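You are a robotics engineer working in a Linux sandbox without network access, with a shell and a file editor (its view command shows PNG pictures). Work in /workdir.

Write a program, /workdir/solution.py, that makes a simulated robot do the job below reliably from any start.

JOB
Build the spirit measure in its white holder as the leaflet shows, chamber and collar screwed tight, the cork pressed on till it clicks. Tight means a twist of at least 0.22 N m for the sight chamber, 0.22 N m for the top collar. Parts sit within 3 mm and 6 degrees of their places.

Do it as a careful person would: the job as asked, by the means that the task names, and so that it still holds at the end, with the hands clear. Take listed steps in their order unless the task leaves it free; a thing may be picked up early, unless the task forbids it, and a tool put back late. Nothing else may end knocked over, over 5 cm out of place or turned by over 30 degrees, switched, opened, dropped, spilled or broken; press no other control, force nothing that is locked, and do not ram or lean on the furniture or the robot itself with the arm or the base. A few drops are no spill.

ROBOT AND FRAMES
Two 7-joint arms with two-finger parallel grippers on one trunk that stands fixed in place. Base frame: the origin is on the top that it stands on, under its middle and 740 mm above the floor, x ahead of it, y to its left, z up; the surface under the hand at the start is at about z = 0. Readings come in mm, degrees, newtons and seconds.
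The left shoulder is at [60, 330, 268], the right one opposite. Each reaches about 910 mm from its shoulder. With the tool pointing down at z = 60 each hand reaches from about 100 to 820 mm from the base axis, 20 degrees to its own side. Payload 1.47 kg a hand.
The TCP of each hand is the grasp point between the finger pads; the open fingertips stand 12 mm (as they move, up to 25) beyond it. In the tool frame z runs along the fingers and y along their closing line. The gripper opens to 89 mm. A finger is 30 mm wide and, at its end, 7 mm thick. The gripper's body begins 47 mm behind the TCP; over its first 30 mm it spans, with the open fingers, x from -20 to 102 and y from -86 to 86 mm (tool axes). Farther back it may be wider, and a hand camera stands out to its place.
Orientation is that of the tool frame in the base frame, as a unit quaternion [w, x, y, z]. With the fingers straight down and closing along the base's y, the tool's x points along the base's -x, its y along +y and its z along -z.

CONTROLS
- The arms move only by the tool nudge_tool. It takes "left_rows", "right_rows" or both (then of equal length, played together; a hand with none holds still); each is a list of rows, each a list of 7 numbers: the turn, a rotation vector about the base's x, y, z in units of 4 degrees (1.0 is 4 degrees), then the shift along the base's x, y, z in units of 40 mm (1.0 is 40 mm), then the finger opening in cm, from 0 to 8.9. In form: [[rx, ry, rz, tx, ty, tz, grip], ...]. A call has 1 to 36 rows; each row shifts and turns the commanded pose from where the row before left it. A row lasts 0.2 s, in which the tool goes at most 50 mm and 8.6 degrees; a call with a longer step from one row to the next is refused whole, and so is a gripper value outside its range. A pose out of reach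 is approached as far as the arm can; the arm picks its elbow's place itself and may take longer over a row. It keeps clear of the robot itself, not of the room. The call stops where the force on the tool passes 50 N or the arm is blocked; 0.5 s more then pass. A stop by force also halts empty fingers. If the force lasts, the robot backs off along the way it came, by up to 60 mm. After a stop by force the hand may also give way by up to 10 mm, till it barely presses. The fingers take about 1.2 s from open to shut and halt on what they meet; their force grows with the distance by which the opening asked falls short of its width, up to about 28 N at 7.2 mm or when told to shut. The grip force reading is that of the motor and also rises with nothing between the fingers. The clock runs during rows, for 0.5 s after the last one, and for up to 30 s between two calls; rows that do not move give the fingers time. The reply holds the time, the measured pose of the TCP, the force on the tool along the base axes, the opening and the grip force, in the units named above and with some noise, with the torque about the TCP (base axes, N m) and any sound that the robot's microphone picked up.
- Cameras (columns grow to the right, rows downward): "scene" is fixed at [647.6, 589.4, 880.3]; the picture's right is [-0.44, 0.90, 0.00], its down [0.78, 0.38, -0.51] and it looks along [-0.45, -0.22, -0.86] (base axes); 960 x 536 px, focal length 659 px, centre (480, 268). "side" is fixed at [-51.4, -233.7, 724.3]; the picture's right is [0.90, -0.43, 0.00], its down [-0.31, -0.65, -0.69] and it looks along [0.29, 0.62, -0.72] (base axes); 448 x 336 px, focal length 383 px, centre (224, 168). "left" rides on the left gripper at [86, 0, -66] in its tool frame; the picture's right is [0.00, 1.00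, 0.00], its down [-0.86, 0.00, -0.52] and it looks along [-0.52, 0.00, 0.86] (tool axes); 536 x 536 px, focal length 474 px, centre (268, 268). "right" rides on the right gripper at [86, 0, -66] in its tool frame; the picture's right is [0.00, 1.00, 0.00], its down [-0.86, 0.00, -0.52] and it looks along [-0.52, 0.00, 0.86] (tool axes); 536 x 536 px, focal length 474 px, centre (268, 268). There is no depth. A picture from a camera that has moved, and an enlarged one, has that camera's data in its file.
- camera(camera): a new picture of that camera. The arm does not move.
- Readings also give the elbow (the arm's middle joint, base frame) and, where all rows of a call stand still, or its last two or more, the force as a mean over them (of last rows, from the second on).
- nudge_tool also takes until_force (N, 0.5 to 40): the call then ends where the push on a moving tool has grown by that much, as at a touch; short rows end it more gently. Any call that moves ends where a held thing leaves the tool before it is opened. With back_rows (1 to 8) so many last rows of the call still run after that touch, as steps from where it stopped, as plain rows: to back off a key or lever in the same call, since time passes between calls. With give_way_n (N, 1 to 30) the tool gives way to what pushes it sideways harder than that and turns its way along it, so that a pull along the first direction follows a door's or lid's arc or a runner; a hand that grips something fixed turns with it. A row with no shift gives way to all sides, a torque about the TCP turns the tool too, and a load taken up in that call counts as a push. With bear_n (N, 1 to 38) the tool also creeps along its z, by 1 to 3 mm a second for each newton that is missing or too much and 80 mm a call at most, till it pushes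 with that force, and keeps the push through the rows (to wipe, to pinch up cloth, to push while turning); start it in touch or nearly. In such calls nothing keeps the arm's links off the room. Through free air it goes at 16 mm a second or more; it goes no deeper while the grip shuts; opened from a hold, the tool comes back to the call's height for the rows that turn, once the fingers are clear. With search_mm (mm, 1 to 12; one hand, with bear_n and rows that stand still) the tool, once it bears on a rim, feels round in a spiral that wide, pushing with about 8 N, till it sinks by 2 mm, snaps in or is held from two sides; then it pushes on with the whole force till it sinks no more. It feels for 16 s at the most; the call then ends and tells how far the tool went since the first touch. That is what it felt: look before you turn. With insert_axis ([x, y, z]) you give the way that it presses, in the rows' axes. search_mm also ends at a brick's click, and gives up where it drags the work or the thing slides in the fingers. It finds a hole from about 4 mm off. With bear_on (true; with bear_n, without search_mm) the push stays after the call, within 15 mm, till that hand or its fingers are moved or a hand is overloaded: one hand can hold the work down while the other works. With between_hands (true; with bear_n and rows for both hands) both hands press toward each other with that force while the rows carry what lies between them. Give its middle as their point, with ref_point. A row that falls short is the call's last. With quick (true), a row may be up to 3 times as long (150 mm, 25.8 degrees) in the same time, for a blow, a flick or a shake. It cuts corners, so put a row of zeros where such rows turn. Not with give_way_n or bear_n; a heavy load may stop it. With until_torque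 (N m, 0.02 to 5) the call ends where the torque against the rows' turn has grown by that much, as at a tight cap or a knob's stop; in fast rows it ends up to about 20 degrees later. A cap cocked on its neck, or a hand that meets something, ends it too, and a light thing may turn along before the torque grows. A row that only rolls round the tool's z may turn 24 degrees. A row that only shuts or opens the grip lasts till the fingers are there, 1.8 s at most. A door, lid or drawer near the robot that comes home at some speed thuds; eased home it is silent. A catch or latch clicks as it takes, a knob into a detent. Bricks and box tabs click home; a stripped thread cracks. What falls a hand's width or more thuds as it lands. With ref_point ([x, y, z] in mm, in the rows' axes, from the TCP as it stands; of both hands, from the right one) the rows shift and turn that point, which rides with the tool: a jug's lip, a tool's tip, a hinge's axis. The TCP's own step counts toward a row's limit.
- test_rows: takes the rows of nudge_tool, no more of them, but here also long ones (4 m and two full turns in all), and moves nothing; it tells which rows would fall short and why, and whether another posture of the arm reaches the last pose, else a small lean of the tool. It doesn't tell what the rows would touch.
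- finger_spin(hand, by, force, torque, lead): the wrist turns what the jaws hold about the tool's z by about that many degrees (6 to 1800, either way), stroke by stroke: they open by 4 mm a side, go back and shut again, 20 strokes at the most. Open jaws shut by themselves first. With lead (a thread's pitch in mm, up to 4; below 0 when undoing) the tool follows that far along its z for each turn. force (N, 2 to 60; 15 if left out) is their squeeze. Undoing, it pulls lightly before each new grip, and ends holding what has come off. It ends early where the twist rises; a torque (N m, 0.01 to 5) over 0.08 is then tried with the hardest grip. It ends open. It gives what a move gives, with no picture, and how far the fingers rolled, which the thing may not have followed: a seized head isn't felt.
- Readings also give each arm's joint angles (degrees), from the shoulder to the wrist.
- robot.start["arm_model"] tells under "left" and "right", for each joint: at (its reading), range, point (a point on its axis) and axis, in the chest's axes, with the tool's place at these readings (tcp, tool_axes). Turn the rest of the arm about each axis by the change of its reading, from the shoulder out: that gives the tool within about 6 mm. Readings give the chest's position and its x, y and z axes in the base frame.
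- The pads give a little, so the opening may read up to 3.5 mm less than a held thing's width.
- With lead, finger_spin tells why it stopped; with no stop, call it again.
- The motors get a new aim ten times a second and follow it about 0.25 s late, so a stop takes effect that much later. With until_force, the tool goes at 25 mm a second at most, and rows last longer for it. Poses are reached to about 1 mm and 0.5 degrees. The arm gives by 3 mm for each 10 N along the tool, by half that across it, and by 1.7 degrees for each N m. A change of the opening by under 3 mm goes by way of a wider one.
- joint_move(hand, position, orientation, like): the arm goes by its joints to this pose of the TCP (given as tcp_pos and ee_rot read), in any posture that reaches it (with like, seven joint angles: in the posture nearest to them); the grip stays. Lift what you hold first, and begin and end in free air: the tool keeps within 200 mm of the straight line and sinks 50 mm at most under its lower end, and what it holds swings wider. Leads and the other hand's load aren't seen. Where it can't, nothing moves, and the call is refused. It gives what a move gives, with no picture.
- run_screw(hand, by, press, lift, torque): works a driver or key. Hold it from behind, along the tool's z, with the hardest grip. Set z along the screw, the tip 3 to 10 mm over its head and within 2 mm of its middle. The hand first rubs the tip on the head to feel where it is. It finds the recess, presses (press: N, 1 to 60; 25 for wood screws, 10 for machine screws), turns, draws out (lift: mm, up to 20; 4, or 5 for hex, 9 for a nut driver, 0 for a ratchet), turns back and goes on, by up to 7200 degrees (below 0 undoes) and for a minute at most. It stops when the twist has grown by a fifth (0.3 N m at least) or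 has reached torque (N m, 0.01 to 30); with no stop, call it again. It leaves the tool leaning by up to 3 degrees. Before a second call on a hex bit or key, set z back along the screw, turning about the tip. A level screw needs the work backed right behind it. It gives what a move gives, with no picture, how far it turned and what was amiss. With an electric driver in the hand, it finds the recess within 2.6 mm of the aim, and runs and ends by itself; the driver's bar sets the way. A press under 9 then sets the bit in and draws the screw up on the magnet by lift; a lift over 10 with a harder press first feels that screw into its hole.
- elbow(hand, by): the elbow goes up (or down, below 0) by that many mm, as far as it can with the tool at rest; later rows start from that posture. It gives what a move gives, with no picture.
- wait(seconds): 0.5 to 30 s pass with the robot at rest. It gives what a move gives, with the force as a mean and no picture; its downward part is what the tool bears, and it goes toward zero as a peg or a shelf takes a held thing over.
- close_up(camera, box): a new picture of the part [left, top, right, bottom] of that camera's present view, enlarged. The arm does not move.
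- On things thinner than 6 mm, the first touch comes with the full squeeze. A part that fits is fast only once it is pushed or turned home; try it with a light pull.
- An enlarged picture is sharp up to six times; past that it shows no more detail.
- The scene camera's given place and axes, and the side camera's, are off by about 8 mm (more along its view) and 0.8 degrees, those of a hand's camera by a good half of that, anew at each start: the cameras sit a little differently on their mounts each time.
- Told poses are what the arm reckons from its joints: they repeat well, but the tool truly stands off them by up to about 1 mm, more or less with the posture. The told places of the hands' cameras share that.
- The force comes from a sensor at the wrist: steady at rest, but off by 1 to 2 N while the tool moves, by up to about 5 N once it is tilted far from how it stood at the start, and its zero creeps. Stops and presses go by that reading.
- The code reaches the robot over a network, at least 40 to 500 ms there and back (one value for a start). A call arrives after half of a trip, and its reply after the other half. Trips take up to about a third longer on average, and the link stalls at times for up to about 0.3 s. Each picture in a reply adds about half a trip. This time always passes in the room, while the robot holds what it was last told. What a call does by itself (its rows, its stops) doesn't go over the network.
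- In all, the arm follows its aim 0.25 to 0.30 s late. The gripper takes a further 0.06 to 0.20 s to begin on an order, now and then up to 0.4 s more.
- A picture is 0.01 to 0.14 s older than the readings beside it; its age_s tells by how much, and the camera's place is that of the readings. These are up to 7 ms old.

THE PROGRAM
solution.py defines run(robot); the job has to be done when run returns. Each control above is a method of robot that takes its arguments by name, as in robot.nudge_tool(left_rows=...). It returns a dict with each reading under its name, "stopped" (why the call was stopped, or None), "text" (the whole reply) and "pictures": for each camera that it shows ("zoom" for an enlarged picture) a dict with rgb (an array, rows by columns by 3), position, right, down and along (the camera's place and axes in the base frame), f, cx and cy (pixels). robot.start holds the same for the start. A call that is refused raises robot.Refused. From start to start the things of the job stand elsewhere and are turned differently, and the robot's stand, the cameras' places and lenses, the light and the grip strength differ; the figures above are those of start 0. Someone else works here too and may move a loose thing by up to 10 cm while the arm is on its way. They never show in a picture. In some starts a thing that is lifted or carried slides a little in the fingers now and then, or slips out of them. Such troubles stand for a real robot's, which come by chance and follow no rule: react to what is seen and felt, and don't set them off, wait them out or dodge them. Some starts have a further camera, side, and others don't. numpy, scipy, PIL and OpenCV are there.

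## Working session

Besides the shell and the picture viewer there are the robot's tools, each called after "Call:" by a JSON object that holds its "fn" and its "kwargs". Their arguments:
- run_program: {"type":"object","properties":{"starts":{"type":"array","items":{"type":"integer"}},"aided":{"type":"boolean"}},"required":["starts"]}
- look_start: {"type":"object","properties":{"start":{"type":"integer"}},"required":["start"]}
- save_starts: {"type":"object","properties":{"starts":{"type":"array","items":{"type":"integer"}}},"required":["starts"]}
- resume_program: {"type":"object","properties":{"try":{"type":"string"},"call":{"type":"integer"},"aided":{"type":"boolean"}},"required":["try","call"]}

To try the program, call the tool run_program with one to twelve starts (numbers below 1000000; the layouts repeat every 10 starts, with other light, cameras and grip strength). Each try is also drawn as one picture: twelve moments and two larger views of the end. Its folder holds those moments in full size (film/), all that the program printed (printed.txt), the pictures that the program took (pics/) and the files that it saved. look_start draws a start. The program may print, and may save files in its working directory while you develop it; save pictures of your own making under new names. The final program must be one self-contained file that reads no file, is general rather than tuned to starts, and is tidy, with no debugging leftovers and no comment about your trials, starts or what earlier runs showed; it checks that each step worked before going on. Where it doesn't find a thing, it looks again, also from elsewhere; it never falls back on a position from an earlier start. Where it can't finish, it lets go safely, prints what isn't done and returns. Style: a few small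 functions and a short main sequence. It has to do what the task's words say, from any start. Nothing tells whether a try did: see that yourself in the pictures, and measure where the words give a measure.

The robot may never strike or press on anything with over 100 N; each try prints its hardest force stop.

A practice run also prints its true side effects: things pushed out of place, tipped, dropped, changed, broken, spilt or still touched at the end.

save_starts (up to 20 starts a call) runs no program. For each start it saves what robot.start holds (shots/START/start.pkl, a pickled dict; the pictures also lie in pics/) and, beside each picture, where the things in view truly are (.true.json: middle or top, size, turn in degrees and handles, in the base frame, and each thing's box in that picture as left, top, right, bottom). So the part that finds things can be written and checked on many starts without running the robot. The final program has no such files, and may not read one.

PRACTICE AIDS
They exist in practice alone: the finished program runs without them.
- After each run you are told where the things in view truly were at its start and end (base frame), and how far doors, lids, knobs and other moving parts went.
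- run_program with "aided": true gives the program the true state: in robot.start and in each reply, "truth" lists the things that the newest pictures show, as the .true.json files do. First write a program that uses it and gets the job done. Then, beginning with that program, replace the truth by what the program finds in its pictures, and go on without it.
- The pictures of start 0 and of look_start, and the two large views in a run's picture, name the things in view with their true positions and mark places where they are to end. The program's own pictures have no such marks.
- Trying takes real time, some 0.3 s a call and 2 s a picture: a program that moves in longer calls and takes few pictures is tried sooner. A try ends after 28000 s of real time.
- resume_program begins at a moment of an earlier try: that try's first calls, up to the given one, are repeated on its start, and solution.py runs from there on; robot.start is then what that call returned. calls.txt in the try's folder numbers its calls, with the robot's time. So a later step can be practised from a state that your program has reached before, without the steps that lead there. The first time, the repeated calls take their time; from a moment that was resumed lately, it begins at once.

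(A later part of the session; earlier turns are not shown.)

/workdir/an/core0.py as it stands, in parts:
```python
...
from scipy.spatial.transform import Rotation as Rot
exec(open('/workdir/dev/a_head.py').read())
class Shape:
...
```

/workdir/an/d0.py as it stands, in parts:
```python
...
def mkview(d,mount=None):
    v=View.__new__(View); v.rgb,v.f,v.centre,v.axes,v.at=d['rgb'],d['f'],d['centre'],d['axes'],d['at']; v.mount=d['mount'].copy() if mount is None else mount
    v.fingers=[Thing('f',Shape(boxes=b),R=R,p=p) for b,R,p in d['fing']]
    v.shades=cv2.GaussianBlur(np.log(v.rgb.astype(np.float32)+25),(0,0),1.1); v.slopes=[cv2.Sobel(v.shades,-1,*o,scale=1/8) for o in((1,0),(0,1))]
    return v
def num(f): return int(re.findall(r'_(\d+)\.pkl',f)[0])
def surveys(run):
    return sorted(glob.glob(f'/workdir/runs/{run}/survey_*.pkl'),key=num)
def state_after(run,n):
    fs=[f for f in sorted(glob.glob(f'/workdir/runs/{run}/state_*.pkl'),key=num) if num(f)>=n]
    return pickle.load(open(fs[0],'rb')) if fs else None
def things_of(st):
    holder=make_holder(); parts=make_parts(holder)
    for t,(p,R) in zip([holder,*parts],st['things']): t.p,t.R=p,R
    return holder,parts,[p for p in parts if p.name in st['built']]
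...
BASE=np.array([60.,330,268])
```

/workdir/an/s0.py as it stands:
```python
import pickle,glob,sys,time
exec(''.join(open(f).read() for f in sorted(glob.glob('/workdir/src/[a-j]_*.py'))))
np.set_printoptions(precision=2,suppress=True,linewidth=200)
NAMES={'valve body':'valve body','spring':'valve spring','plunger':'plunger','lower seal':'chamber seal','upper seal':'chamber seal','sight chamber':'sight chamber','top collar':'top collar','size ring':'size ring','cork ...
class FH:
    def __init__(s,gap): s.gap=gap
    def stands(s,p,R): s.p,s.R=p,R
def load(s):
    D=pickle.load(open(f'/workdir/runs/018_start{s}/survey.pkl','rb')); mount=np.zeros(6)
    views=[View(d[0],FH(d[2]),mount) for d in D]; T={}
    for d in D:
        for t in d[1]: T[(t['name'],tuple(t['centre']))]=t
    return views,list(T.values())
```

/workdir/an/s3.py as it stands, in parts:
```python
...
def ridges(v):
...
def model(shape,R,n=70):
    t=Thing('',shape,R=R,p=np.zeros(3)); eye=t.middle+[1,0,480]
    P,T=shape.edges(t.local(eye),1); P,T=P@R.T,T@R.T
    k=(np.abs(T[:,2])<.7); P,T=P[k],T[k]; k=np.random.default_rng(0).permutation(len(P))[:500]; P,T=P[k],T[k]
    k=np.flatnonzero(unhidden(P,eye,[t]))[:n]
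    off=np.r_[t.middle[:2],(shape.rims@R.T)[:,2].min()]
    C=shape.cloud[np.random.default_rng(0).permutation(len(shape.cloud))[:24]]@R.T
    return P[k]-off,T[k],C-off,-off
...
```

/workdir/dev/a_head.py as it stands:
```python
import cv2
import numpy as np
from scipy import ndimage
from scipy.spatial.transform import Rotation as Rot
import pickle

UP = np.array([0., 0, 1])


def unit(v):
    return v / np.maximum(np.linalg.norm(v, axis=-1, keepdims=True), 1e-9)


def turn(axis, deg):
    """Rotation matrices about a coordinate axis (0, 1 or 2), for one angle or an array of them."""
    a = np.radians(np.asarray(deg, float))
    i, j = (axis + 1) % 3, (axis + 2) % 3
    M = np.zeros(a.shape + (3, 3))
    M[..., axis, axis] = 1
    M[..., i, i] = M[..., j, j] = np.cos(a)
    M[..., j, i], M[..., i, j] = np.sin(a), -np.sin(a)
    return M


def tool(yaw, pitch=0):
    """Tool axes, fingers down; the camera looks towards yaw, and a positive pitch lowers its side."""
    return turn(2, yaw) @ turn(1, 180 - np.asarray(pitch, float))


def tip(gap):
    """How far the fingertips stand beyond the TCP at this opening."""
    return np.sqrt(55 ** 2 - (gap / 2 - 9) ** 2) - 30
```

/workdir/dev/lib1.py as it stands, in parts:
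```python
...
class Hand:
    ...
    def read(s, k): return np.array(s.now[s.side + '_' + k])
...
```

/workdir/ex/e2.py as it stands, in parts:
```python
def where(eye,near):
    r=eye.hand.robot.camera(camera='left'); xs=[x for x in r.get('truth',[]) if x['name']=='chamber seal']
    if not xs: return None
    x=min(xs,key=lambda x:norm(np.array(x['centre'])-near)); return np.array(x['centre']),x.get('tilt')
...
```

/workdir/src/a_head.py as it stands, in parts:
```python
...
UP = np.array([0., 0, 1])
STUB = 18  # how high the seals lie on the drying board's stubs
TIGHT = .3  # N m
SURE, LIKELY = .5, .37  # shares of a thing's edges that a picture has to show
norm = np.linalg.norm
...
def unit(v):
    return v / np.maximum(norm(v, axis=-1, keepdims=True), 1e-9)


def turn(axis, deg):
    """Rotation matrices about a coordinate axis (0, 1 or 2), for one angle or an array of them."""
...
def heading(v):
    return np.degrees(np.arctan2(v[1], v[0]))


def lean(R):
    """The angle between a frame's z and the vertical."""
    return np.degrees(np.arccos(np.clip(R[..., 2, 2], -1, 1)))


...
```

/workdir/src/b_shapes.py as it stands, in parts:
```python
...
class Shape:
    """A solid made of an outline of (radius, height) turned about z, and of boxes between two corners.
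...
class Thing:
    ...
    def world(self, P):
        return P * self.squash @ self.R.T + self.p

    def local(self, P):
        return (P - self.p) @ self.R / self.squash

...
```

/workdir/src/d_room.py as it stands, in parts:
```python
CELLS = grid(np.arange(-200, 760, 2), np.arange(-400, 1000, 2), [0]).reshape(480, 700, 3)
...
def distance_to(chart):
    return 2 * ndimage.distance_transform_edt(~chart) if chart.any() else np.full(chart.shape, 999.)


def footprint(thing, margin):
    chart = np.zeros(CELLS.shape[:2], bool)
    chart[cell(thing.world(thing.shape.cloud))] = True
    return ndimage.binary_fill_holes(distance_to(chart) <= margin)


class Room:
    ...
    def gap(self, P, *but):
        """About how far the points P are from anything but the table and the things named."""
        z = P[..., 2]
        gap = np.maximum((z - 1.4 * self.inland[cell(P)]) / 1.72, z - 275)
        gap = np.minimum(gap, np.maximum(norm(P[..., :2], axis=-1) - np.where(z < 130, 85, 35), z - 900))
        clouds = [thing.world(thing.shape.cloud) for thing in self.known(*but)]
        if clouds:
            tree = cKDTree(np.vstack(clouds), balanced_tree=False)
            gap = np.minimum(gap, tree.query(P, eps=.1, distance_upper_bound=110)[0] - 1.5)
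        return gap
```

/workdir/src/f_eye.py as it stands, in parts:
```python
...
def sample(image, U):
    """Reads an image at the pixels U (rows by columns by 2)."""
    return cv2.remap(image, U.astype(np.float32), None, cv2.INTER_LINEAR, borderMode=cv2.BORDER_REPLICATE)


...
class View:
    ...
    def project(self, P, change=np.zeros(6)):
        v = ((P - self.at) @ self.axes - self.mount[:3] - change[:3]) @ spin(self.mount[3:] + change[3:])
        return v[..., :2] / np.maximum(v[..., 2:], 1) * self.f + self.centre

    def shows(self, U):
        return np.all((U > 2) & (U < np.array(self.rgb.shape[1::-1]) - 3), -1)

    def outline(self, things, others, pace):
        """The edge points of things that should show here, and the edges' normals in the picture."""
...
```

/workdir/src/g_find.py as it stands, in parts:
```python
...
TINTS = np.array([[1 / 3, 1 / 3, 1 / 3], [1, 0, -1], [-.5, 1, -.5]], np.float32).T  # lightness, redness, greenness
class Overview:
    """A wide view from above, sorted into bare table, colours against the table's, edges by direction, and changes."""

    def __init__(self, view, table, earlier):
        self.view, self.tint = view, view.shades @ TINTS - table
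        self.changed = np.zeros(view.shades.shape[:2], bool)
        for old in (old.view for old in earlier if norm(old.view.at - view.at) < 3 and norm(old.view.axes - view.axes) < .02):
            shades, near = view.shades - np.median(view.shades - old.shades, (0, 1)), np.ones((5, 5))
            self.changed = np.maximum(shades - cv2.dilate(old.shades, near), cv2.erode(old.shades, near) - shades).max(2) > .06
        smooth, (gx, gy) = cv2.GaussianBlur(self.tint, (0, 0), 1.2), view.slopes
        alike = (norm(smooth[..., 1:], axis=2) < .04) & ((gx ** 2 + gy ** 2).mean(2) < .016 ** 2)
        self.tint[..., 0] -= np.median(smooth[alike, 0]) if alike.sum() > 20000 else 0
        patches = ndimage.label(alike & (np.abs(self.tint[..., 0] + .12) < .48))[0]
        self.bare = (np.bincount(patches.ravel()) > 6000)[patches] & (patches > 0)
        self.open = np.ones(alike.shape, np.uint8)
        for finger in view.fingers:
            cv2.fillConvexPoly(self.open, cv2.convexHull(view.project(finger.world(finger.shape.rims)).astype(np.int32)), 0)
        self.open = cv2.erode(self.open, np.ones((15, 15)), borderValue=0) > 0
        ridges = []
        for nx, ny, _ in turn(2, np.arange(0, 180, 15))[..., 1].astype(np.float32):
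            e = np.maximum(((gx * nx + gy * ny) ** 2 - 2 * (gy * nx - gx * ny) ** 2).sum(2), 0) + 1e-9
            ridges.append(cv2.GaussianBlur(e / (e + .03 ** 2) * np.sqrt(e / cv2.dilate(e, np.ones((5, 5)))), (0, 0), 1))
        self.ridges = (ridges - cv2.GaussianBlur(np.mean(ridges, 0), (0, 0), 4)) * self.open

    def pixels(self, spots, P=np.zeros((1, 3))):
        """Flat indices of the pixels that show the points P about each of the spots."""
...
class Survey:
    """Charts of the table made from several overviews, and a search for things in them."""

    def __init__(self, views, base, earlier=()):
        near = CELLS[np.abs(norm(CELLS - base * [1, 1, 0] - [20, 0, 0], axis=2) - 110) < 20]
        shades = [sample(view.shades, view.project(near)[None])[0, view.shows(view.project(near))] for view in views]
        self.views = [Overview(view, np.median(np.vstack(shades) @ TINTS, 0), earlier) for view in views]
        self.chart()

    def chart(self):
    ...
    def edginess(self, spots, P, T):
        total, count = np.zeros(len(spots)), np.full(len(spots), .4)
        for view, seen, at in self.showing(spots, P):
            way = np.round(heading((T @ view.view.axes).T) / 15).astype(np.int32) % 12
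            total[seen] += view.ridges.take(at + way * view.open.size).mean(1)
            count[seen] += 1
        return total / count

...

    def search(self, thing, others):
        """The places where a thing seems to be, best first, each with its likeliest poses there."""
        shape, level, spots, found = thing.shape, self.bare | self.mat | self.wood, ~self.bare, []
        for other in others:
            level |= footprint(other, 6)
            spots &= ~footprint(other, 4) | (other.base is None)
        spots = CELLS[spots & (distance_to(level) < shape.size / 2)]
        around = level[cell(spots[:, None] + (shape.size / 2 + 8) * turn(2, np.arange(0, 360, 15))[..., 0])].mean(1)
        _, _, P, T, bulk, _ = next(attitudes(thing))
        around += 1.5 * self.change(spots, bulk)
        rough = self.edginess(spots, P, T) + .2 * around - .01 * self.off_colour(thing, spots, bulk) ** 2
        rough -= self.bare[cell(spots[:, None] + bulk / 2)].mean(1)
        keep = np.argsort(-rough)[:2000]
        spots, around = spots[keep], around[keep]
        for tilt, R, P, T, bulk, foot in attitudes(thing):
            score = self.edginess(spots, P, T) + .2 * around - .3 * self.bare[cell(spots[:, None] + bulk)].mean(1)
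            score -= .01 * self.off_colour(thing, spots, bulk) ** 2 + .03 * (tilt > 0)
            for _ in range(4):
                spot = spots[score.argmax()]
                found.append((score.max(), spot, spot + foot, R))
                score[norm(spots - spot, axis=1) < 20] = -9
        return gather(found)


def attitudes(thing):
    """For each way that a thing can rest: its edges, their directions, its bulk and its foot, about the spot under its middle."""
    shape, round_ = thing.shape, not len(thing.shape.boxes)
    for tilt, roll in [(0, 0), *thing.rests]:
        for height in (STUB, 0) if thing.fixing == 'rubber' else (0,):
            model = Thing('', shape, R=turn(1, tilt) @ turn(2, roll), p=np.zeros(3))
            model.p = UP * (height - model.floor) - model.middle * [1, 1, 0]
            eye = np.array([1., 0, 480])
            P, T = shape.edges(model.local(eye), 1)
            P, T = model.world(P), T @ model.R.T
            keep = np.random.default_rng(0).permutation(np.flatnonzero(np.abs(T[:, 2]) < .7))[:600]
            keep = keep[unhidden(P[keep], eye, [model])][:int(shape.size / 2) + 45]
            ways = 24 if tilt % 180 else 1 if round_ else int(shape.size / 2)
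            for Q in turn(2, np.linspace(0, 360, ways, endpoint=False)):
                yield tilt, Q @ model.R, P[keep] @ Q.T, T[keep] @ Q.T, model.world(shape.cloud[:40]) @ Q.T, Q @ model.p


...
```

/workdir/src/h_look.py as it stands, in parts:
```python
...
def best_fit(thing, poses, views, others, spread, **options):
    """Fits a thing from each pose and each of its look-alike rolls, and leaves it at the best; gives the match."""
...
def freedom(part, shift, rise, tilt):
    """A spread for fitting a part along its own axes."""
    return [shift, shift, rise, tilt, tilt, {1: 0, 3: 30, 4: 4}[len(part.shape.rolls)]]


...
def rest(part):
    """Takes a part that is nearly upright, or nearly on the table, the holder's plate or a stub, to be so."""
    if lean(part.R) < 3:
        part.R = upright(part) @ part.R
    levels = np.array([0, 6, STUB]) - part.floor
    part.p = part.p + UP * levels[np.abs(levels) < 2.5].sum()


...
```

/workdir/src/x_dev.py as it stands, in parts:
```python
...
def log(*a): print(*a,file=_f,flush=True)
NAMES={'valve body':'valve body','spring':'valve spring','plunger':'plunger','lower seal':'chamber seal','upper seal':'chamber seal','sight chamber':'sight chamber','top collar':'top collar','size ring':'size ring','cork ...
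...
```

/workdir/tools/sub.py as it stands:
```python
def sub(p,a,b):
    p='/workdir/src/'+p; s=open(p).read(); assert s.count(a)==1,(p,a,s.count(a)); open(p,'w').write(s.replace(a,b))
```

```bash
cd /workdir; cat > an/stats.py <<'E'
import re,sys,glob,collections,numpy as np
S=collections.defaultdict(list); F=collections.defaultdict(list)
for pat in sys.argv[1:]:
  for f in sorted(glob.glob(f'/workdir/runs/{pat}/log.txt')):
    for l in open(f,errors='ignore'):
        m=re.match(r'  FIT ([a-z_]+)\S* (.*) v\d+ m=(\S+) .*ERR=\[([^\]]*)\]',l)
        if m:
            e=np.array([float(x) for x in m[4].split()]); good=np.linalg.norm(e)<(14 if 'body' in m[2] else 6)
            (S if good else F)[m[2],m[1]].append((float(m[3]),*e))
for k in sorted(set(S)|set(F)):
    a=np.array(S[k]); b=np.array(F[k])
    print(f'{k[0]:14s}{k[1]:16s}',f'n={len(a):3d} m={a[:,0].min():.2f} {np.percentile(a[:,0],10):.2f} {np.median(a[:,0]):.2f} |dz|max={np.abs(a[:,3]).max():.1f} xy={np.hypot(a[:,1],a[:,2]).max():.1f}' if len(a) else '',f'   FALSE n={len(b)} max={np.sort(b[:,0])[-3:]}' if len(b) else '')
E
python3 an/stats.py '030*' '02[5-9]*'
```

```text
cork          check_grip       n= 12 m=0.61 0.67 0.73 |dz|max=0.8 xy=1.6 
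cork          inspect          n= 11 m=0.48 0.52 0.67 |dz|max=0.5 xy=0.9 
cork          measure          n=  4 m=0.74 0.75 0.79 |dz|max=0.8 xy=1.2 
cork          pick             n=  4 m=0.71 0.71 0.72 |dz|max=0.2 xy=1.0 
lower seal    check_grip       n= 53 m=0.35 0.49 0.62 |dz|max=3.5 xy=2.1 
lower seal    inspect          n=  7 m=0.56 0.58 0.73 |dz|max=0.3 xy=1.8 
lower seal    measure          n=  7 m=0.57 0.61 0.66 |dz|max=0.6 xy=1.4    FALSE n=2 max=[0.26 0.34]
lower seal    pick             n=  9 m=0.67 0.71 0.75 |dz|max=0.6 xy=2.0 
lower seal    seen_on_measure  n= 10 m=0.70 0.70 0.74 |dz|max=1.0 xy=2.2 
plunger       check_grip       n= 21 m=0.59 0.61 0.64 |dz|max=1.4 xy=1.6 
plunger       inspect          n=  9 m=0.51 0.54 0.67 |dz|max=0.5 xy=1.6 
plunger       measure          n=  7 m=0.72 0.74 0.77 |dz|max=0.4 xy=1.3 
plunger       pick             n=  7 m=0.66 0.67 0.70 |dz|max=0.3 xy=1.4 
plunger       seen_on_measure  n=  3 m=0.74 0.75 0.78 |dz|max=0.8 xy=1.9    FALSE n=2 max=[0.  0.2]
sight chamber check_grip       n= 12 m=0.62 0.62 0.64 |dz|max=0.5 xy=1.1 
sight chamber inspect          n=  8 m=0.55 0.58 0.61 |dz|max=0.6 xy=1.7    FALSE n=6 max=[0.16 0.17 0.18]
sight chamber measure          n=  8 m=0.62 0.63 0.68 |dz|max=0.4 xy=1.5 
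sight chamber pick             n=  4 m=0.64 0.64 0.66 |dz|max=0.2 xy=1.3    FALSE n=1 max=[0.04]
sight chamber seen_on_measure      FALSE n=2 max=[0.19 0.19]
size ring     check_grip       n= 12 m=0.70 0.71 0.78 |dz|max=1.0 xy=1.6 
size ring     inspect          n= 15 m=0.56 0.61 0.74 |dz|max=0.8 xy=2.0    FALSE n=6 max=[0.17 0.26 0.26]
size ring     measure          n=  4 m=0.72 0.72 0.72 |dz|max=0.4 xy=1.8 
size ring     pick             n=  5 m=0.75 0.75 0.78 |dz|max=0.9 xy=1.6    FALSE n=2 max=[0.12 0.12]
size ring     seen_on_measure      FALSE n=4 max=[0.29 0.3  0.32]
spring        check_grip       n= 19 m=0.39 0.46 0.55 |dz|max=3.4 xy=2.3    FALSE n=11 max=[0.38 0.41 0.44]
spring        inspect          n=  7 m=0.49 0.50 0.54 |dz|max=4.1 xy=1.3    FALSE n=23 max=[0.39 0.39 0.42]
spring        measure          n=  5 m=0.59 0.59 0.61 |dz|max=1.0 xy=1.4 
spring        pick             n=  8 m=0.43 0.44 0.53 |dz|max=3.2 xy=1.2    FALSE n=4 max=[0.   0.45 0.51]
spring        seen_on_measure  n=  5 m=0.56 0.57 0.63 |dz|max=5.4 xy=2.4    FALSE n=7 max=[0.4  0.41 0.61]
spring        sight_base       n=  7 m=0.55 0.56 0.60 |dz|max=1.0 xy=1.7 
top collar    check_grip       n= 12 m=0.74 0.74 0.79 |dz|max=1.3 xy=1.3 
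top collar    inspect          n=  7 m=0.59 0.61 0.67 |dz|max=0.6 xy=1.5 
top collar    measure          n=  8 m=0.69 0.71 0.76 |dz|max=0.8 xy=1.7 
top collar    pick             n=  4 m=0.71 0.71 0.71 |dz|max=0.3 xy=1.6 
upper seal    check_grip       n= 25 m=0.33 0.65 0.73 |dz|max=4.0 xy=1.7 
upper seal    inspect          n=  7 m=0.66 0.67 0.71 |dz|max=0.4 xy=1.3 
upper seal    measure          n=  5 m=0.63 0.64 0.67 |dz|max=0.5 xy=1.4 
upper seal    pick             n=  4 m=0.72 0.72 0.74 |dz|max=0.5 xy=1.3 
upper seal    seen_on_measure  n=  1 m=0.65 0.65 0.65 |dz|max=0.6 xy=1.1 
valve body    check_grip       n= 23 m=0.64 0.64 0.69 |dz|max=0.9 xy=1.6 
valve body    inspect          n=  7 m=0.60 0.62 0.66 |dz|max=0.6 xy=1.7 
valve body    measure          n=  7 m=0.64 0.65 0.66 |dz|max=0.3 xy=1.3 
valve body    pick             n=  7 m=0.63 0.64 0.66 |dz|max=0.3 xy=1.6 
valve body    seen_on_measure  n= 12 m=0.59 0.61 0.65 |dz|max=1.2 xy=12.8 
valve body    sight_base       n= 34 m=0.53 0.55 0.61 |dz|max=0.8 xy=12.5 
```

```bash
cd /workdir; cat > an/d3.py <<'E'
exec(open('/workdir/an/d0.py').read())
def views_near(run,c,maxd=6):
    out=[]
    for f in sorted(glob.glob(f'/workdir/runs/{run}/pics/*_zoom.json')):
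        j=json.load(open(f)); v=c-np.array(j['position']); z=v@j['along']; u=np.array([v@j['right'],v@j['down']])/z*j['f']+[j['cx'],j['cy']]
        if z>0 and np.abs(u-268).max()<130 and j['f']/z>6: out.append(os.path.basename(f)[:-5])
    return out
if __name__=='__main__':
  ims=[]
  for run,c in (('030_start7',[240,416,7]),('030_start9',[340,266,13])):
    n=views_near(run,np.array(c)); print(n)
    for k in n[:2]: ims.append(cv2.resize(cv2.imread(f'/workdir/runs/{run}/pics/{k}.png')[70:-70,70:-70][::-1,::-1],(900,900),interpolation=cv2.INTER_CUBIC))
  cv2.imwrite('/tmp/m.png',np.vstack([np.hstack(ims[:2]),np.hstack(ims[2:4])]))
E
OMP_NUM_THREADS=1 python3 an/d3.py
```

```text
['113_zoom', '116_zoom', '279_zoom', '282_zoom']
['109_zoom', '112_zoom', '146_zoom']
```

View /tmp/m.png

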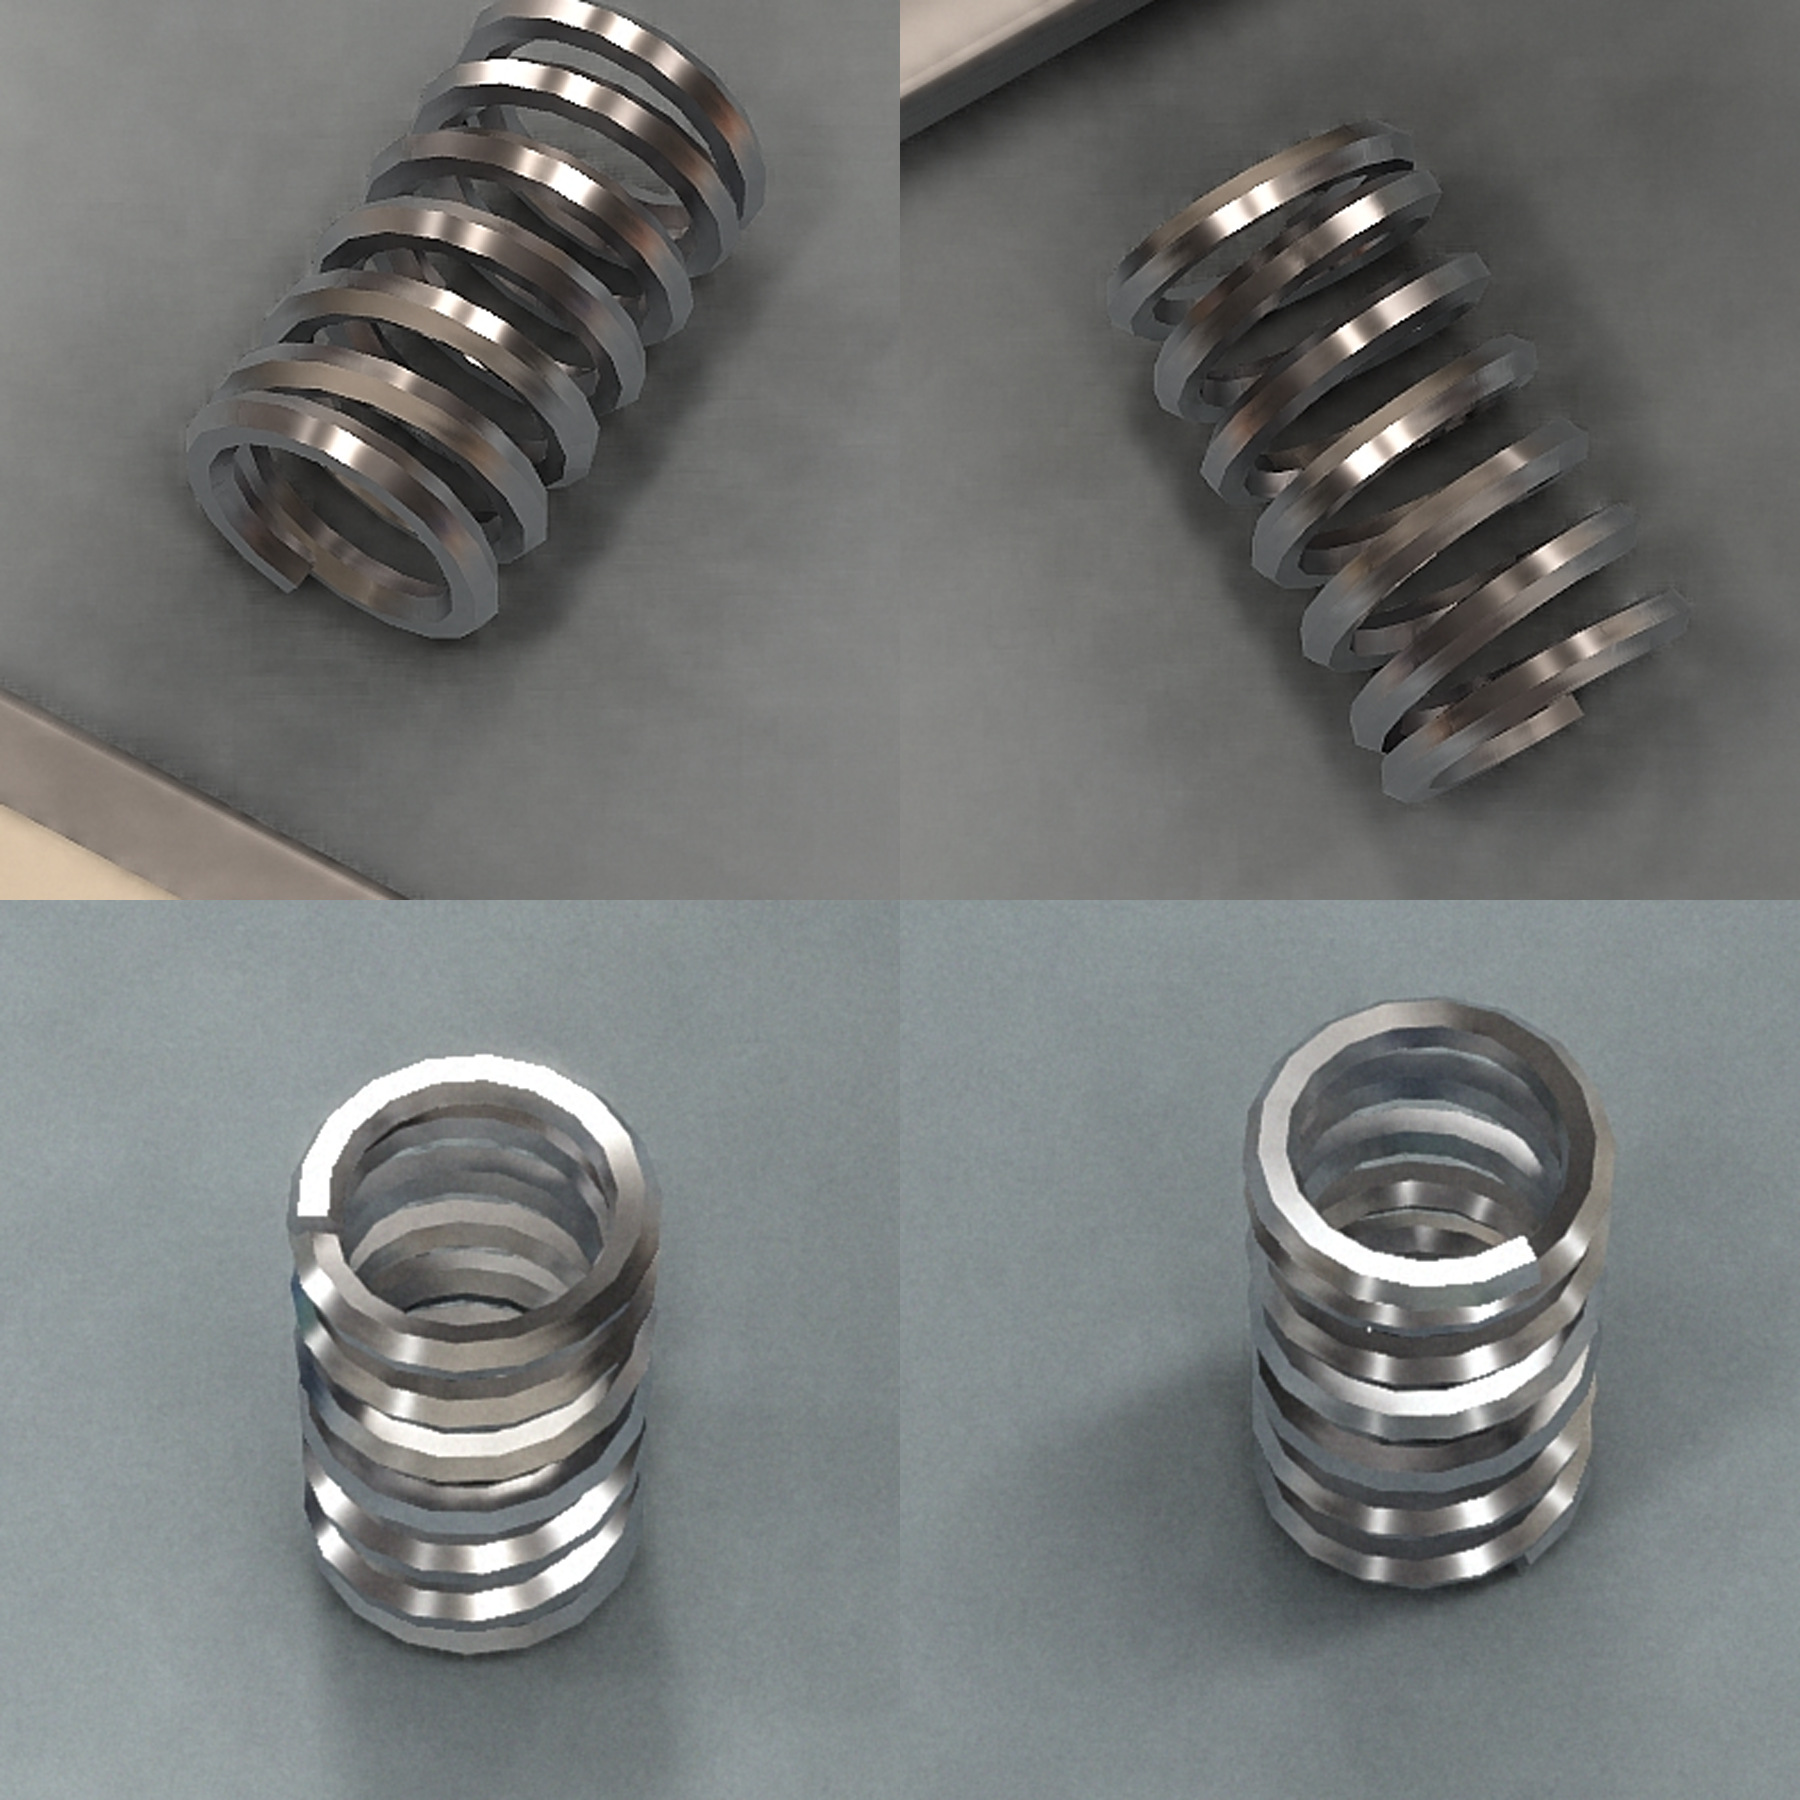

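```bash
cd /workdir; cat tools/sub.py; cat > /tmp/p1.py <<'E'
exec(open('/workdir/tools/sub.py').read())
sub('g_find.py','''    def __init__(self, view, table, earlier):
        self.view, self.tint = view, view.shades @ TINTS - table
        self.changed = np.zeros(view.shades.shape[:2], bool)
        for old in (old.view for old in earlier if norm(old.view.at - view.at) < 3 and norm(old.view.axes - view.axes) < .02):
            shades, near = view.shades - np.median(view.shades - old.shades, (0, 1)), np.ones((5, 5))
            self.changed = np.maximum(shades - cv2.dilate(old.shades, near), cv2.erode(old.shades, near) - shades).max(2) > .06
''','''    def __init__(self, view, earlier, table):
        self.view, self.tint = view, view.shades @ TINTS - table
        shades, near = view.shades - np.median(view.shades - earlier, (0, 1)), np.ones((5, 5))
        self.changed = np.maximum(shades - cv2.dilate(earlier, near), cv2.erode(earlier, near) - shades).max(2) > .06
''')
sub('g_find.py','''        self.ridges = (ridges - cv2.GaussianBlur(np.mean(ridges, 0), (0, 0), 4)) * self.open
''','''        self.ridges = np.int8((ridges - cv2.GaussianBlur(np.mean(ridges, 0), (0, 0), 4)) * self.open * 100)

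    def erase(self, thing):
        """Takes a known thing's edges, and all of it that stands above a plate's height, out of the search."""
        solid, shown = thing.world(thing.shape.cloud), np.zeros(self.open.shape, np.uint8)
        shown.flat[self.pixels(np.vstack([self.view.outline([thing], (), 1)[0], solid[solid[:, 2] > PLATE + 1]]))] = 1
        shown = cv2.dilate(shown, np.ones((5, 5))) > 0
        self.ridges[:, shown], self.changed[shown] = 0, False
''')
sub('g_find.py','''    def __init__(self, views, base, earlier=()):
        near = CELLS[np.abs(norm(CELLS - base * [1, 1, 0] - [20, 0, 0], axis=2) - 110) < 20]
        shades = [sample(view.shades, view.project(near)[None])[0, view.shows(view.project(near))] for view in views]
        self.views = [Overview(view, np.median(np.vstack(shades) @ TINTS, 0), earlier) for view in views]
        self.chart()
''','''    def __init__(self, pairs, base):
        near = CELLS[np.abs(norm(CELLS - base * [1, 1, 0] - [20, 0, 0], axis=2) - 110) < 20]
        shades = [sample(view.shades, view.project(near)[None])[0, view.shows(view.project(near))] for view, _ in pairs]
        self.views, self.known = [Overview(*pair, np.median(np.vstack(shades) @ TINTS, 0)) for pair in pairs], []
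        self.chart()

    def learn(self, *things):
        self.known += things
        for view, thing in product(self.views, things):
            view.erase(thing)
''')
sub('g_find.py','''view.ridges.take(at + way * view.open.size).mean(1)''','''view.ridges.take(at + way * view.open.size).mean(1) / 100''')
sub('g_find.py','''    def search(self, thing, others):''','''    def search(self, thing):''')
sub('g_find.py','''        shape, level, spots, found = thing.shape, self.bare | self.mat | self.wood, ~self.bare, []
        for other in others:
            level |= footprint(other, 6)
            spots &= ~footprint(other, 4) | (other.base is None)
        spots = CELLS[spots & (distance_to(level) < shape.size / 2)]
''','''        shape, level, raised, spots, found = thing.shape, self.bare | self.mat | self.wood, self.mat, ~self.bare, []
        for other in self.known:
            level |= footprint(other, 6)
            if other.base:
                spots &= ~footprint(other, 4)
            else:
                raised = raised | footprint(other, 2)
        spots = (CELLS + PLATE * raised[..., None] * UP)[spots & (distance_to(level) < shape.size / 2)]
''')
sub('a_head.py','''STUB = 18  # how high the seals lie on the drying board's stubs
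''','''PLATE, STUB = 6, 18  # how high a thing rests on the holder's plate or the mat, and a seal on the drying board
''')
sub('h_look.py','''np.array([0, 6, STUB])''','''np.array([0, PLATE, STUB])''')
E
python3 /tmp/p1.py
cat > an/d4.py <<'E'
exec(open('/workdir/an/d0.py').read())
ORDER=lambda parts:sorted(parts,key=lambda part:-abs(part.tint[1])-part.shape.size/1000)
def evaluate(run,only=None,show=True):
    prev={}; out=[]
    for f in surveys(run):
        D=pickle.load(open(f,'rb')); st=state_after(run,num(f))
        if st is None: break
        views=[mkview(d,st['mount']) for d in D['views']]; key=lambda v:tuple(np.round(v.at/20))
        pairs=[(v,next((o.shades for o in prev.values() if norm(o.at-v.at)<3 and norm(o.axes-v.axes)<.02),v.shades)) for v in views]
        prev.update({key(v):v for v in views})
        t0=time.time(); S=Survey(pairs,BASE); holder,parts,built=things_of(st); S.learn(holder,*built); line=[]
        for part in ORDER(parts):
            if part in built: continue
            T=[np.array(t['centre']) for t in D['truth'] if t['name']==NAMES[part.name]]
            if T and T[0][2]<45 and (only is None or part.name in only):
                r=S.search(part); hit=[i for i,p in enumerate(r) if min(norm((p[0]-c)[:2]) for c in T)<20]
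                miss=[p for i,p in enumerate(r) if i not in hit]
                line.append(f"{part.name[:5]} {hit[0] if hit else '-'} {r[hit[0]][1] if hit else 0:.2f}/{miss[0][1]:.2f}"+(f"{miss[0][0][:2].astype(int)}" if only else ''))
                out.append((part.name,S,r,hit,part,T))
            if part.p is not None and (not T or min(norm((part.middle-c)[:2]) for c in T)<15): S.learn(part)
        print(run,num(f),' | '.join(line),f'{time.time()-t0:.0f}s',flush=True)
        if not show: return out
if __name__=='__main__':
    for run in sys.argv[2:]: evaluate(run,None if sys.argv[1]=='all' else sys.argv[1].split(','))
    print(resource.getrusage(0).ru_maxrss/1e3)
E
(OMP_NUM_THREADS=1 python3 an/d4.py all 030_start3 030_start5 030_start8 > /tmp/o1 2>&1 &) ; OMP_NUM_THREADS=1 python3 an/d4.py all 030_start4 030_start6 030_start7 030_start9; sleep 20; cat /tmp/o1
```

```text
def sub(p,a,b):
    p='/workdir/src/'+p; s=open(p).read(); assert s.count(a)==1,(p,a,s.count(a)); open(p,'w').write(s.replace(a,b))
030_start4 30 lower 0 0.59/0.06 | upper 0 0.56/0.07 | size  0 0.30/0.04 | cork 0 0.40/0.26 | plung 0 0.45/0.26 | valve 0 0.35/0.30 | top c 0 0.47/0.17 | sight 0 0.42/0.18 | sprin 0 0.32/0.28 14s
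030_start4 251 size  1 0.30/0.35 | cork 0 0.40/0.33 | top c 0 0.45/0.43 | sight 0 0.68/0.20 7s
030_start4 321 size  0 0.36/0.04 | cork 0 0.42/0.27 | plung 0 0.49/0.24 | top c 0 0.53/0.18 | sight 0 0.39/0.19 8s
030_start4 387 size  0 0.38/0.05 | cork 0 0.39/0.29 | plung 0 0.77/0.26 | top c 0 0.47/0.16 | sight 0 0.38/0.19 8s
030_start3 32 lower 0 0.57/0.05 | upper 0 0.55/0.07 | size  0 0.37/0.04 | cork 0 0.40/0.28 | plung 0 0.32/0.28 | valve 0 0.37/0.29 | top c 0 0.49/0.16 | sight 0 0.41/0.19 | sprin 0 0.34/0.28 14s
030_start3 239 size  0 0.32/0.04 | cork 0 0.40/0.32 | top c 0 0.48/0.17 | sight 0 0.40/0.25 7s
030_start3 310 size  0 0.36/0.04 | cork 0 0.40/0.27 | plung 0 0.50/0.27 | top c 0 0.45/0.19 | sight 0 0.39/0.18 8s
030_start3 359 size  0 0.30/0.04 | cork 0 0.41/0.33 | plung 0 0.76/0.29 | top c 0 0.44/0.23 | sight 0 0.40/0.20 8s
030_start3 419 size  0 0.37/0.13 | cork 0 0.41/0.37 | plung 0 0.51/0.36 | top c 0 0.48/0.17 | sight 0 0.40/0.20 | sprin 0 0.62/0.26 9sTraceback (most recent call last):
  File "/workdir/an/d4.py", line 24, in <module>
    for run in sys.argv[2:]: evaluate(run,None if sys.argv[1]=='all' else sys.argv[1].split(','))
                             ~~~~~~~~^^^^^^^^^^^^^^^^^^^^^^^^^^^^^^^^^^^^^^^^^^^^^^^^^^^^^^^^^^^^
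  File "/workdir/an/d4.py", line 18, in evaluate
    line.append(f"{part.name[:5]} {hit[0] if hit else '-'} {r[hit[0]][1] if hit else 0:.2f}/{miss[0][1]:.2f}"+(f"{miss[0][0][:2].astype(int)}" if only else ''))
                                                                                             ~~~~^^^
IndexError: list index out of range
```

```bash
cd /workdir; sed -i 's/miss=\[p for i,p in enumerate(r) if i not in hit\]/miss=[p for i,p in enumerate(r) if i not in hit]+[(np.zeros(3),0)]/' an/d4.py; cat > an/d5.py <<'E'
exec(open('/workdir/an/d4.py').read().split("if __name__")[0])
class Tube(Coil):
    edges=Shape.edges
for k in range(3,10):
    (name,S,r,hit,part,T),=evaluate(f'030_start{k}',['spring'],False)
    for kind in (Coil,Tube):
        part.shape=kind(6.5,1,6.85,26); S.known=[t for t in S.known if t is not part]
        D=pickle.load(open(surveys(f'030_start{k}')[0],'rb')); st=state_after(f'030_start{k}',10); holder,parts,_=things_of(st)
        views=[mkview(d,st['mount']) for d in D['views']]; S=Survey([(v,v.shades) for v in views],BASE); S.learn(holder,*[p for p in parts if p.name!='spring' and p.p is not None])
        r=S.search(part)
        print('   ',kind.__name__,T[0],[(round(float(p[1]),2),*p[0].astype(int).tolist(),[(int(lean(R)),int(heading(R[:,2]))) for _,R in p[2]]) for p in r[:3]])
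E
OMP_NUM_THREADS=1 python3 an/d5.py
```

```text
030_start3 32 sprin 0 0.34/0.28[20 42] 3s
    Coil [232. 281.  13.] [(0.34, 232, 282, 0, [(0, 0), (90, 180), (90, 14)]), (0.28, 20, 42, 0, [(90, 59), (90, -105)]), (0.23, 40, 32, 0, [(90, 59), (90, -120)])]
    Tube [232. 281.  13.] [(0.33, 232, 282, 0, [(0, 0), (90, 14), (90, -135)]), (0.21, 368, 216, 0, [(0, 0), (90, -135), (90, 45)]), (0.21, 342, 246, 6, [(0, 0), (90, -165), (90, 14)])]
030_start4 30 sprin 0 0.32/0.28[22 42] 3s
    Coil [225. 561.  13.] [(0.32, 228, 562, 0, [(0, 0), (90, 29), (90, -135)]), (0.28, 22, 42, 0, [(90, 59), (90, -105)]), (0.23, -26, 38, 0, [(90, 105), (90, -75)])]
    Tube [225. 561.  13.] [(0.36, 226, 562, 0, [(0, 0), (90, -90), (90, 90)]), (0.22, 306, 374, 0, [(90, 0), (90, 180)]), (0.2, 110, 244, 0, [(90, -75), (90, 90), (90, 135)])]
030_start5 31 sprin 0 0.31/0.24[-28  36] 3s
    Coil [363. 798.  13.] [(0.31, 364, 800, 0, [(0, 0), (90, -120), (90, 45)]), (0.24, -28, 36, 0, [(90, 105), (90, -75)]), (0.24, 34, 32, 0, [(90, -120), (90, 59)])]
    Tube [363. 798.  13.] [(0.32, 362, 796, 0, [(0, 0), (90, 59), (90, -120)]), (0.2, -6, 542, 0, [(0, 0), (90, -90), (90, 150)]), (0.19, 108, 518, 0, [(0, 0)])]
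030_start6 30 sprin 0 0.26/0.25[28 42] 3s
    Coil [328. 352.  19.] [(0.26, 326, 354, 6, [(0, 0), (90, 119), (90, -59)]), (0.25, 28, 42, 0, [(90, 59), (90, -120)]), (0.24, 220, 270, 0, [(90, -14), (90, 180), (0, 0)])]
    Tube [328. 352.  19.] [(0.26, 326, 354, 6, [(0, 0), (90, -135), (90, 29)]), (0.21, 220, 270, 0, [(90, -120), (90, 59), (0, 0)]), (0.21, 264, 304, 0, [(0, 0), (90, 29), (90, -165)])]
030_start7 29 sprin 0 0.29/0.27[220 276] 3s
    Coil [240. 416.   7.] [(0.29, 244, 416, 0, [(90, -90), (90, 90), (0, 0)]), (0.27, 220, 276, 0, [(90, 14), (90, -165), (0, 0)]), (0.25, -26, 38, 0, [(90, 105), (90, -75)])]
    Tube [240. 416.   7.] [(0.31, 240, 416, 0, [(90, 180), (90, 0), (90, -90)]), (0.23, 220, 276, 0, [(90, -90), (90, 90), (90, -165)]), (0.21, 226, -242, 0, [(90, 75), (90, -105)])]
030_start8 29 sprin 0 0.34/0.26[30 34] 3s
    Coil [ 96. 419.  13.] [(0.34, 96, 418, 0, [(0, 0), (90, -90), (90, 90)]), (0.26, 30, 34, 0, [(90, -120), (90, 59)]), (0.25, 392, -224, 0, [(90, 180), (90, 0)])]
    Tube [ 96. 419.  13.] [(0.34, 94, 420, 0, [(0, 0), (90, 14), (90, -165)]), (0.2, 108, 630, 0, [(0, 0), (90, -135), (90, 165)]), (0.19, 172, 324, 0, [(0, 0), (90, -75), (90, 150)])]
030_start9 29 sprin 0 0.31/0.24[22 40] 3s
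    Coil [340. 266.  13.] [(0.31, 338, 266, 0, [(0, 0), (90, 165), (90, 119)]), (0.24, 22, 40, 0, [(90, 59), (90, -120)]), (0.23, 148, 500, 0, [(90, 119), (90, -59)])]
    Tube [340. 266.  13.] [(0.32, 340, 266, 0, [(0, 0), (90, 119), (90, -45)]), (0.21, 174, 504, 0, [(0, 0), (90, -75), (90, 105)]), (0.2, 140, 478, 0, [(0, 0), (90, -149), (90, 59)])]
```

```bash
cd /workdir; cat > /tmp/p1.py <<'E'
exec(open('/workdir/tools/sub.py').read())
sub('g_find.py','''P, T = shape.edges(model.local(eye), 1)''','''P, T = Shape.edges(shape, model.local(eye), 1)''')
sub('g_find.py','''        shape, level, raised, spots, found = thing.shape, self.bare | self.mat | self.wood, self.mat, ~self.bare, []
''','''        shape, level, raised, found = thing.shape, self.bare | self.mat | self.wood, self.mat, []
        spots = ~self.bare & (norm(CELLS, axis=2) > MAST)
''')
sub('a_head.py','''TIGHT = .3''','''MAST = 85  # the radius of the robot's mast at its foot
TIGHT = .3''')
sub('d_room.py','''np.where(z < 130, 85, 35)''','''np.where(z < 130, MAST, 35)''')
E
python3 /tmp/p1.py
cat > an/d6.py <<'E'
exec(open('/workdir/an/d3.py').read().split("if __name__")[0])
class Ends(Coil):
    w=2
    def edges(self, eye, pace):
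        step=pace/(6.3*self.radius); n=self.turns[-1]
        t = np.r_[np.arange(0,1,step/self.w),np.arange(1,n-1,step*1.3),np.arange(n-1,n,step/self.w)]
        P = self.radius * turn(2, 360 * t)[..., 0] + np.interp(t, self.turns, self.rise)[:, None] * UP
        T = unit(np.gradient(P, axis=0))
        side = self.wire * unit(np.cross(T, eye - P))
        return np.vstack([P + side, P - side]), np.vstack([T, T])
rng=np.random.default_rng(1)
for k,c in ((3,[232,281,13]),(4,[225,561,13]),(5,[363,798,13]),(6,[328,352,19]),(7,[240,416,7]),(8,[96,419,13]),(9,[340,266,13])):
    run=f'030_start{k}'; st=state_after(run,10); holder,parts,_=things_of(st); c=np.array(c,float)
    views=[pic(run,n,st['mount'].copy()) for n in views_near(run,c)[:2]]; part=parts[1]; others=[holder]+[p for p in parts if p is not part and p.p is not None]
    for kind in (Coil,Ends):
        part.shape=kind(6.5,1,6.85,26); res=[]; t0=time.time()
        for trial in range(4):
            R=turn(2,180+rng.normal()*8)@turn(1,90) if k==7 else turn(2,rng.random()*360)
            p=c+np.r_[rng.normal(size=2)*2,0]-R@[0,0,13]
            m=best_fit(part,[(p,R)],views,others,freedom(part,3,3,5))
            res.append(f"{m:.2f} {np.round(part.middle-c,1)} {lean(part.R):.0f}/{heading(part.R[:,2]) if k==7 else heading(part.R[:,0]):.0f}")
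        print(k,kind.__name__,' | '.join(res),f'{(time.time()-t0)/16:.2f}s/fit')
E
OMP_NUM_THREADS=1 python3 an/d6.py
```

```text
3 Coil 0.54 [ 0.3 -0.1 -0.1] 1/79 | 0.54 [ 0.3 -0.1 -0.1] 0/80 | 0.54 [ 0.3 -0.1 -0.1] 0/81 | 0.54 [ 0.3 -0.1 -0.1] 0/82 0.19s/fit
3 Ends 0.55 [ 0.5 -0.  -0. ] 1/71 | 0.55 [ 0.5 -0.   0. ] 2/71 | 0.55 [ 0.5 -0.   0. ] 2/71 | 0.48 [ 0.9  0.1 -2.3] 1/-144 0.21s/fit
4 Coil 0.52 [ 1.1  0.7 -1. ] 1/112 | 0.58 [1.1 0.7 0.3] 0/-133 | 0.45 [1.3 0.6 0.2] 2/22 | 0.57 [1.1 0.7 0.3] 0/-132 0.16s/fit
4 Ends 0.59 [1.1 0.7 0.3] 0/-130 | 0.58 [1.1 0.7 0.4] 0/-125 | 0.58 [1.1 0.7 0.4] 0/-125 | 0.58 [1.1 0.7 0.3] 0/-130 0.19s/fit
5 Coil 0.57 [ 0.3 -0.4 -0.1] 0/56 | 0.57 [ 0.3 -0.4 -0.1] 0/60 | 0.49 [ 0.3 -0.4 -2.1] 1/-116 | 0.49 [ 0.3 -0.4 -1.9] 1/-97 0.18s/fit
5 Ends 0.57 [ 0.3 -0.3 -0.1] 0/54 | 0.57 [ 0.3 -0.3 -0.1] 0/53 | 0.47 [ 0.5 -0.6 -0.1] 2/-134 | 0.57 [ 0.3 -0.3 -0.1] 0/54 0.20s/fit
6 Coil 0.63 [-0.9  0.4  0.3] 0/-4 | 0.62 [-0.9  0.4  0.3] 0/-2 | 0.63 [-0.9  0.4  0.3] 0/-2 | 0.52 [-0.9  0.4  3.6] 1/-80 0.21s/fit
6 Ends 0.64 [-0.9  0.4  0.4] 0/1 | 0.63 [-0.9  0.4  0.3] 0/-3 | 0.64 [-0.9  0.4  0.3] 0/-3 | 0.63 [-0.9  0.4  0.5] 1/20 0.25s/fit
7 Coil 0.46 [ 1.3 -1.1 -2.2] 90/180 | 0.58 [ 1.  -0.3  0.7] 90/180 | 0.58 [ 1.  -0.3  0.7] 90/180 | 0.58 [ 1.  -0.3  0.7] 90/180 0.24s/fit
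7 Ends 0.60 [ 1.  -0.3  0.6] 90/180 | 0.45 [ 1.2 -1.2 -2.1] 90/180 | 0.60 [ 1.  -0.3  0.7] 90/180 | 0.60 [ 1.  -0.3  0.6] 90/180 0.29s/fit
8 Coil 0.48 [-0.2 -0.3  1.5] 0/-109 | 0.35 [ 1.  -2.2  0.3] 2/-54 | 0.55 [-0.3 -0.3 -0.2] 0/108 | 0.55 [-0.2 -0.3 -0.2] 0/108 0.19s/fit
8 Ends 0.57 [-0.3 -0.3 -0.2] 0/110 | 0.56 [-0.3 -0.3 -0.2] 0/109 | 0.45 [-0.2 -0.2 -3. ] 1/-136 | 0.57 [-0.3 -0.3 -0.2] 0/110 0.21s/fit
9 Coil 0.60 [-0.5  0.4  0.1] 0/-64 | 0.60 [-0.5  0.4  0.1] 0/-62 | 0.60 [-0.5  0.4  0.1] 0/-62 | 0.56 [-0.5  0.4 -0.1] 0/-91 0.19s/fit
9 Ends 0.62 [-0.5  0.4  0.1] 0/-66 | 0.62 [-0.5  0.4  0.2] 0/-56 | 0.61 [-0.5  0.4  0.1] 0/-65 | 0.61 [-0.5  0.4  0.1] 0/-64 0.21s/fit
```

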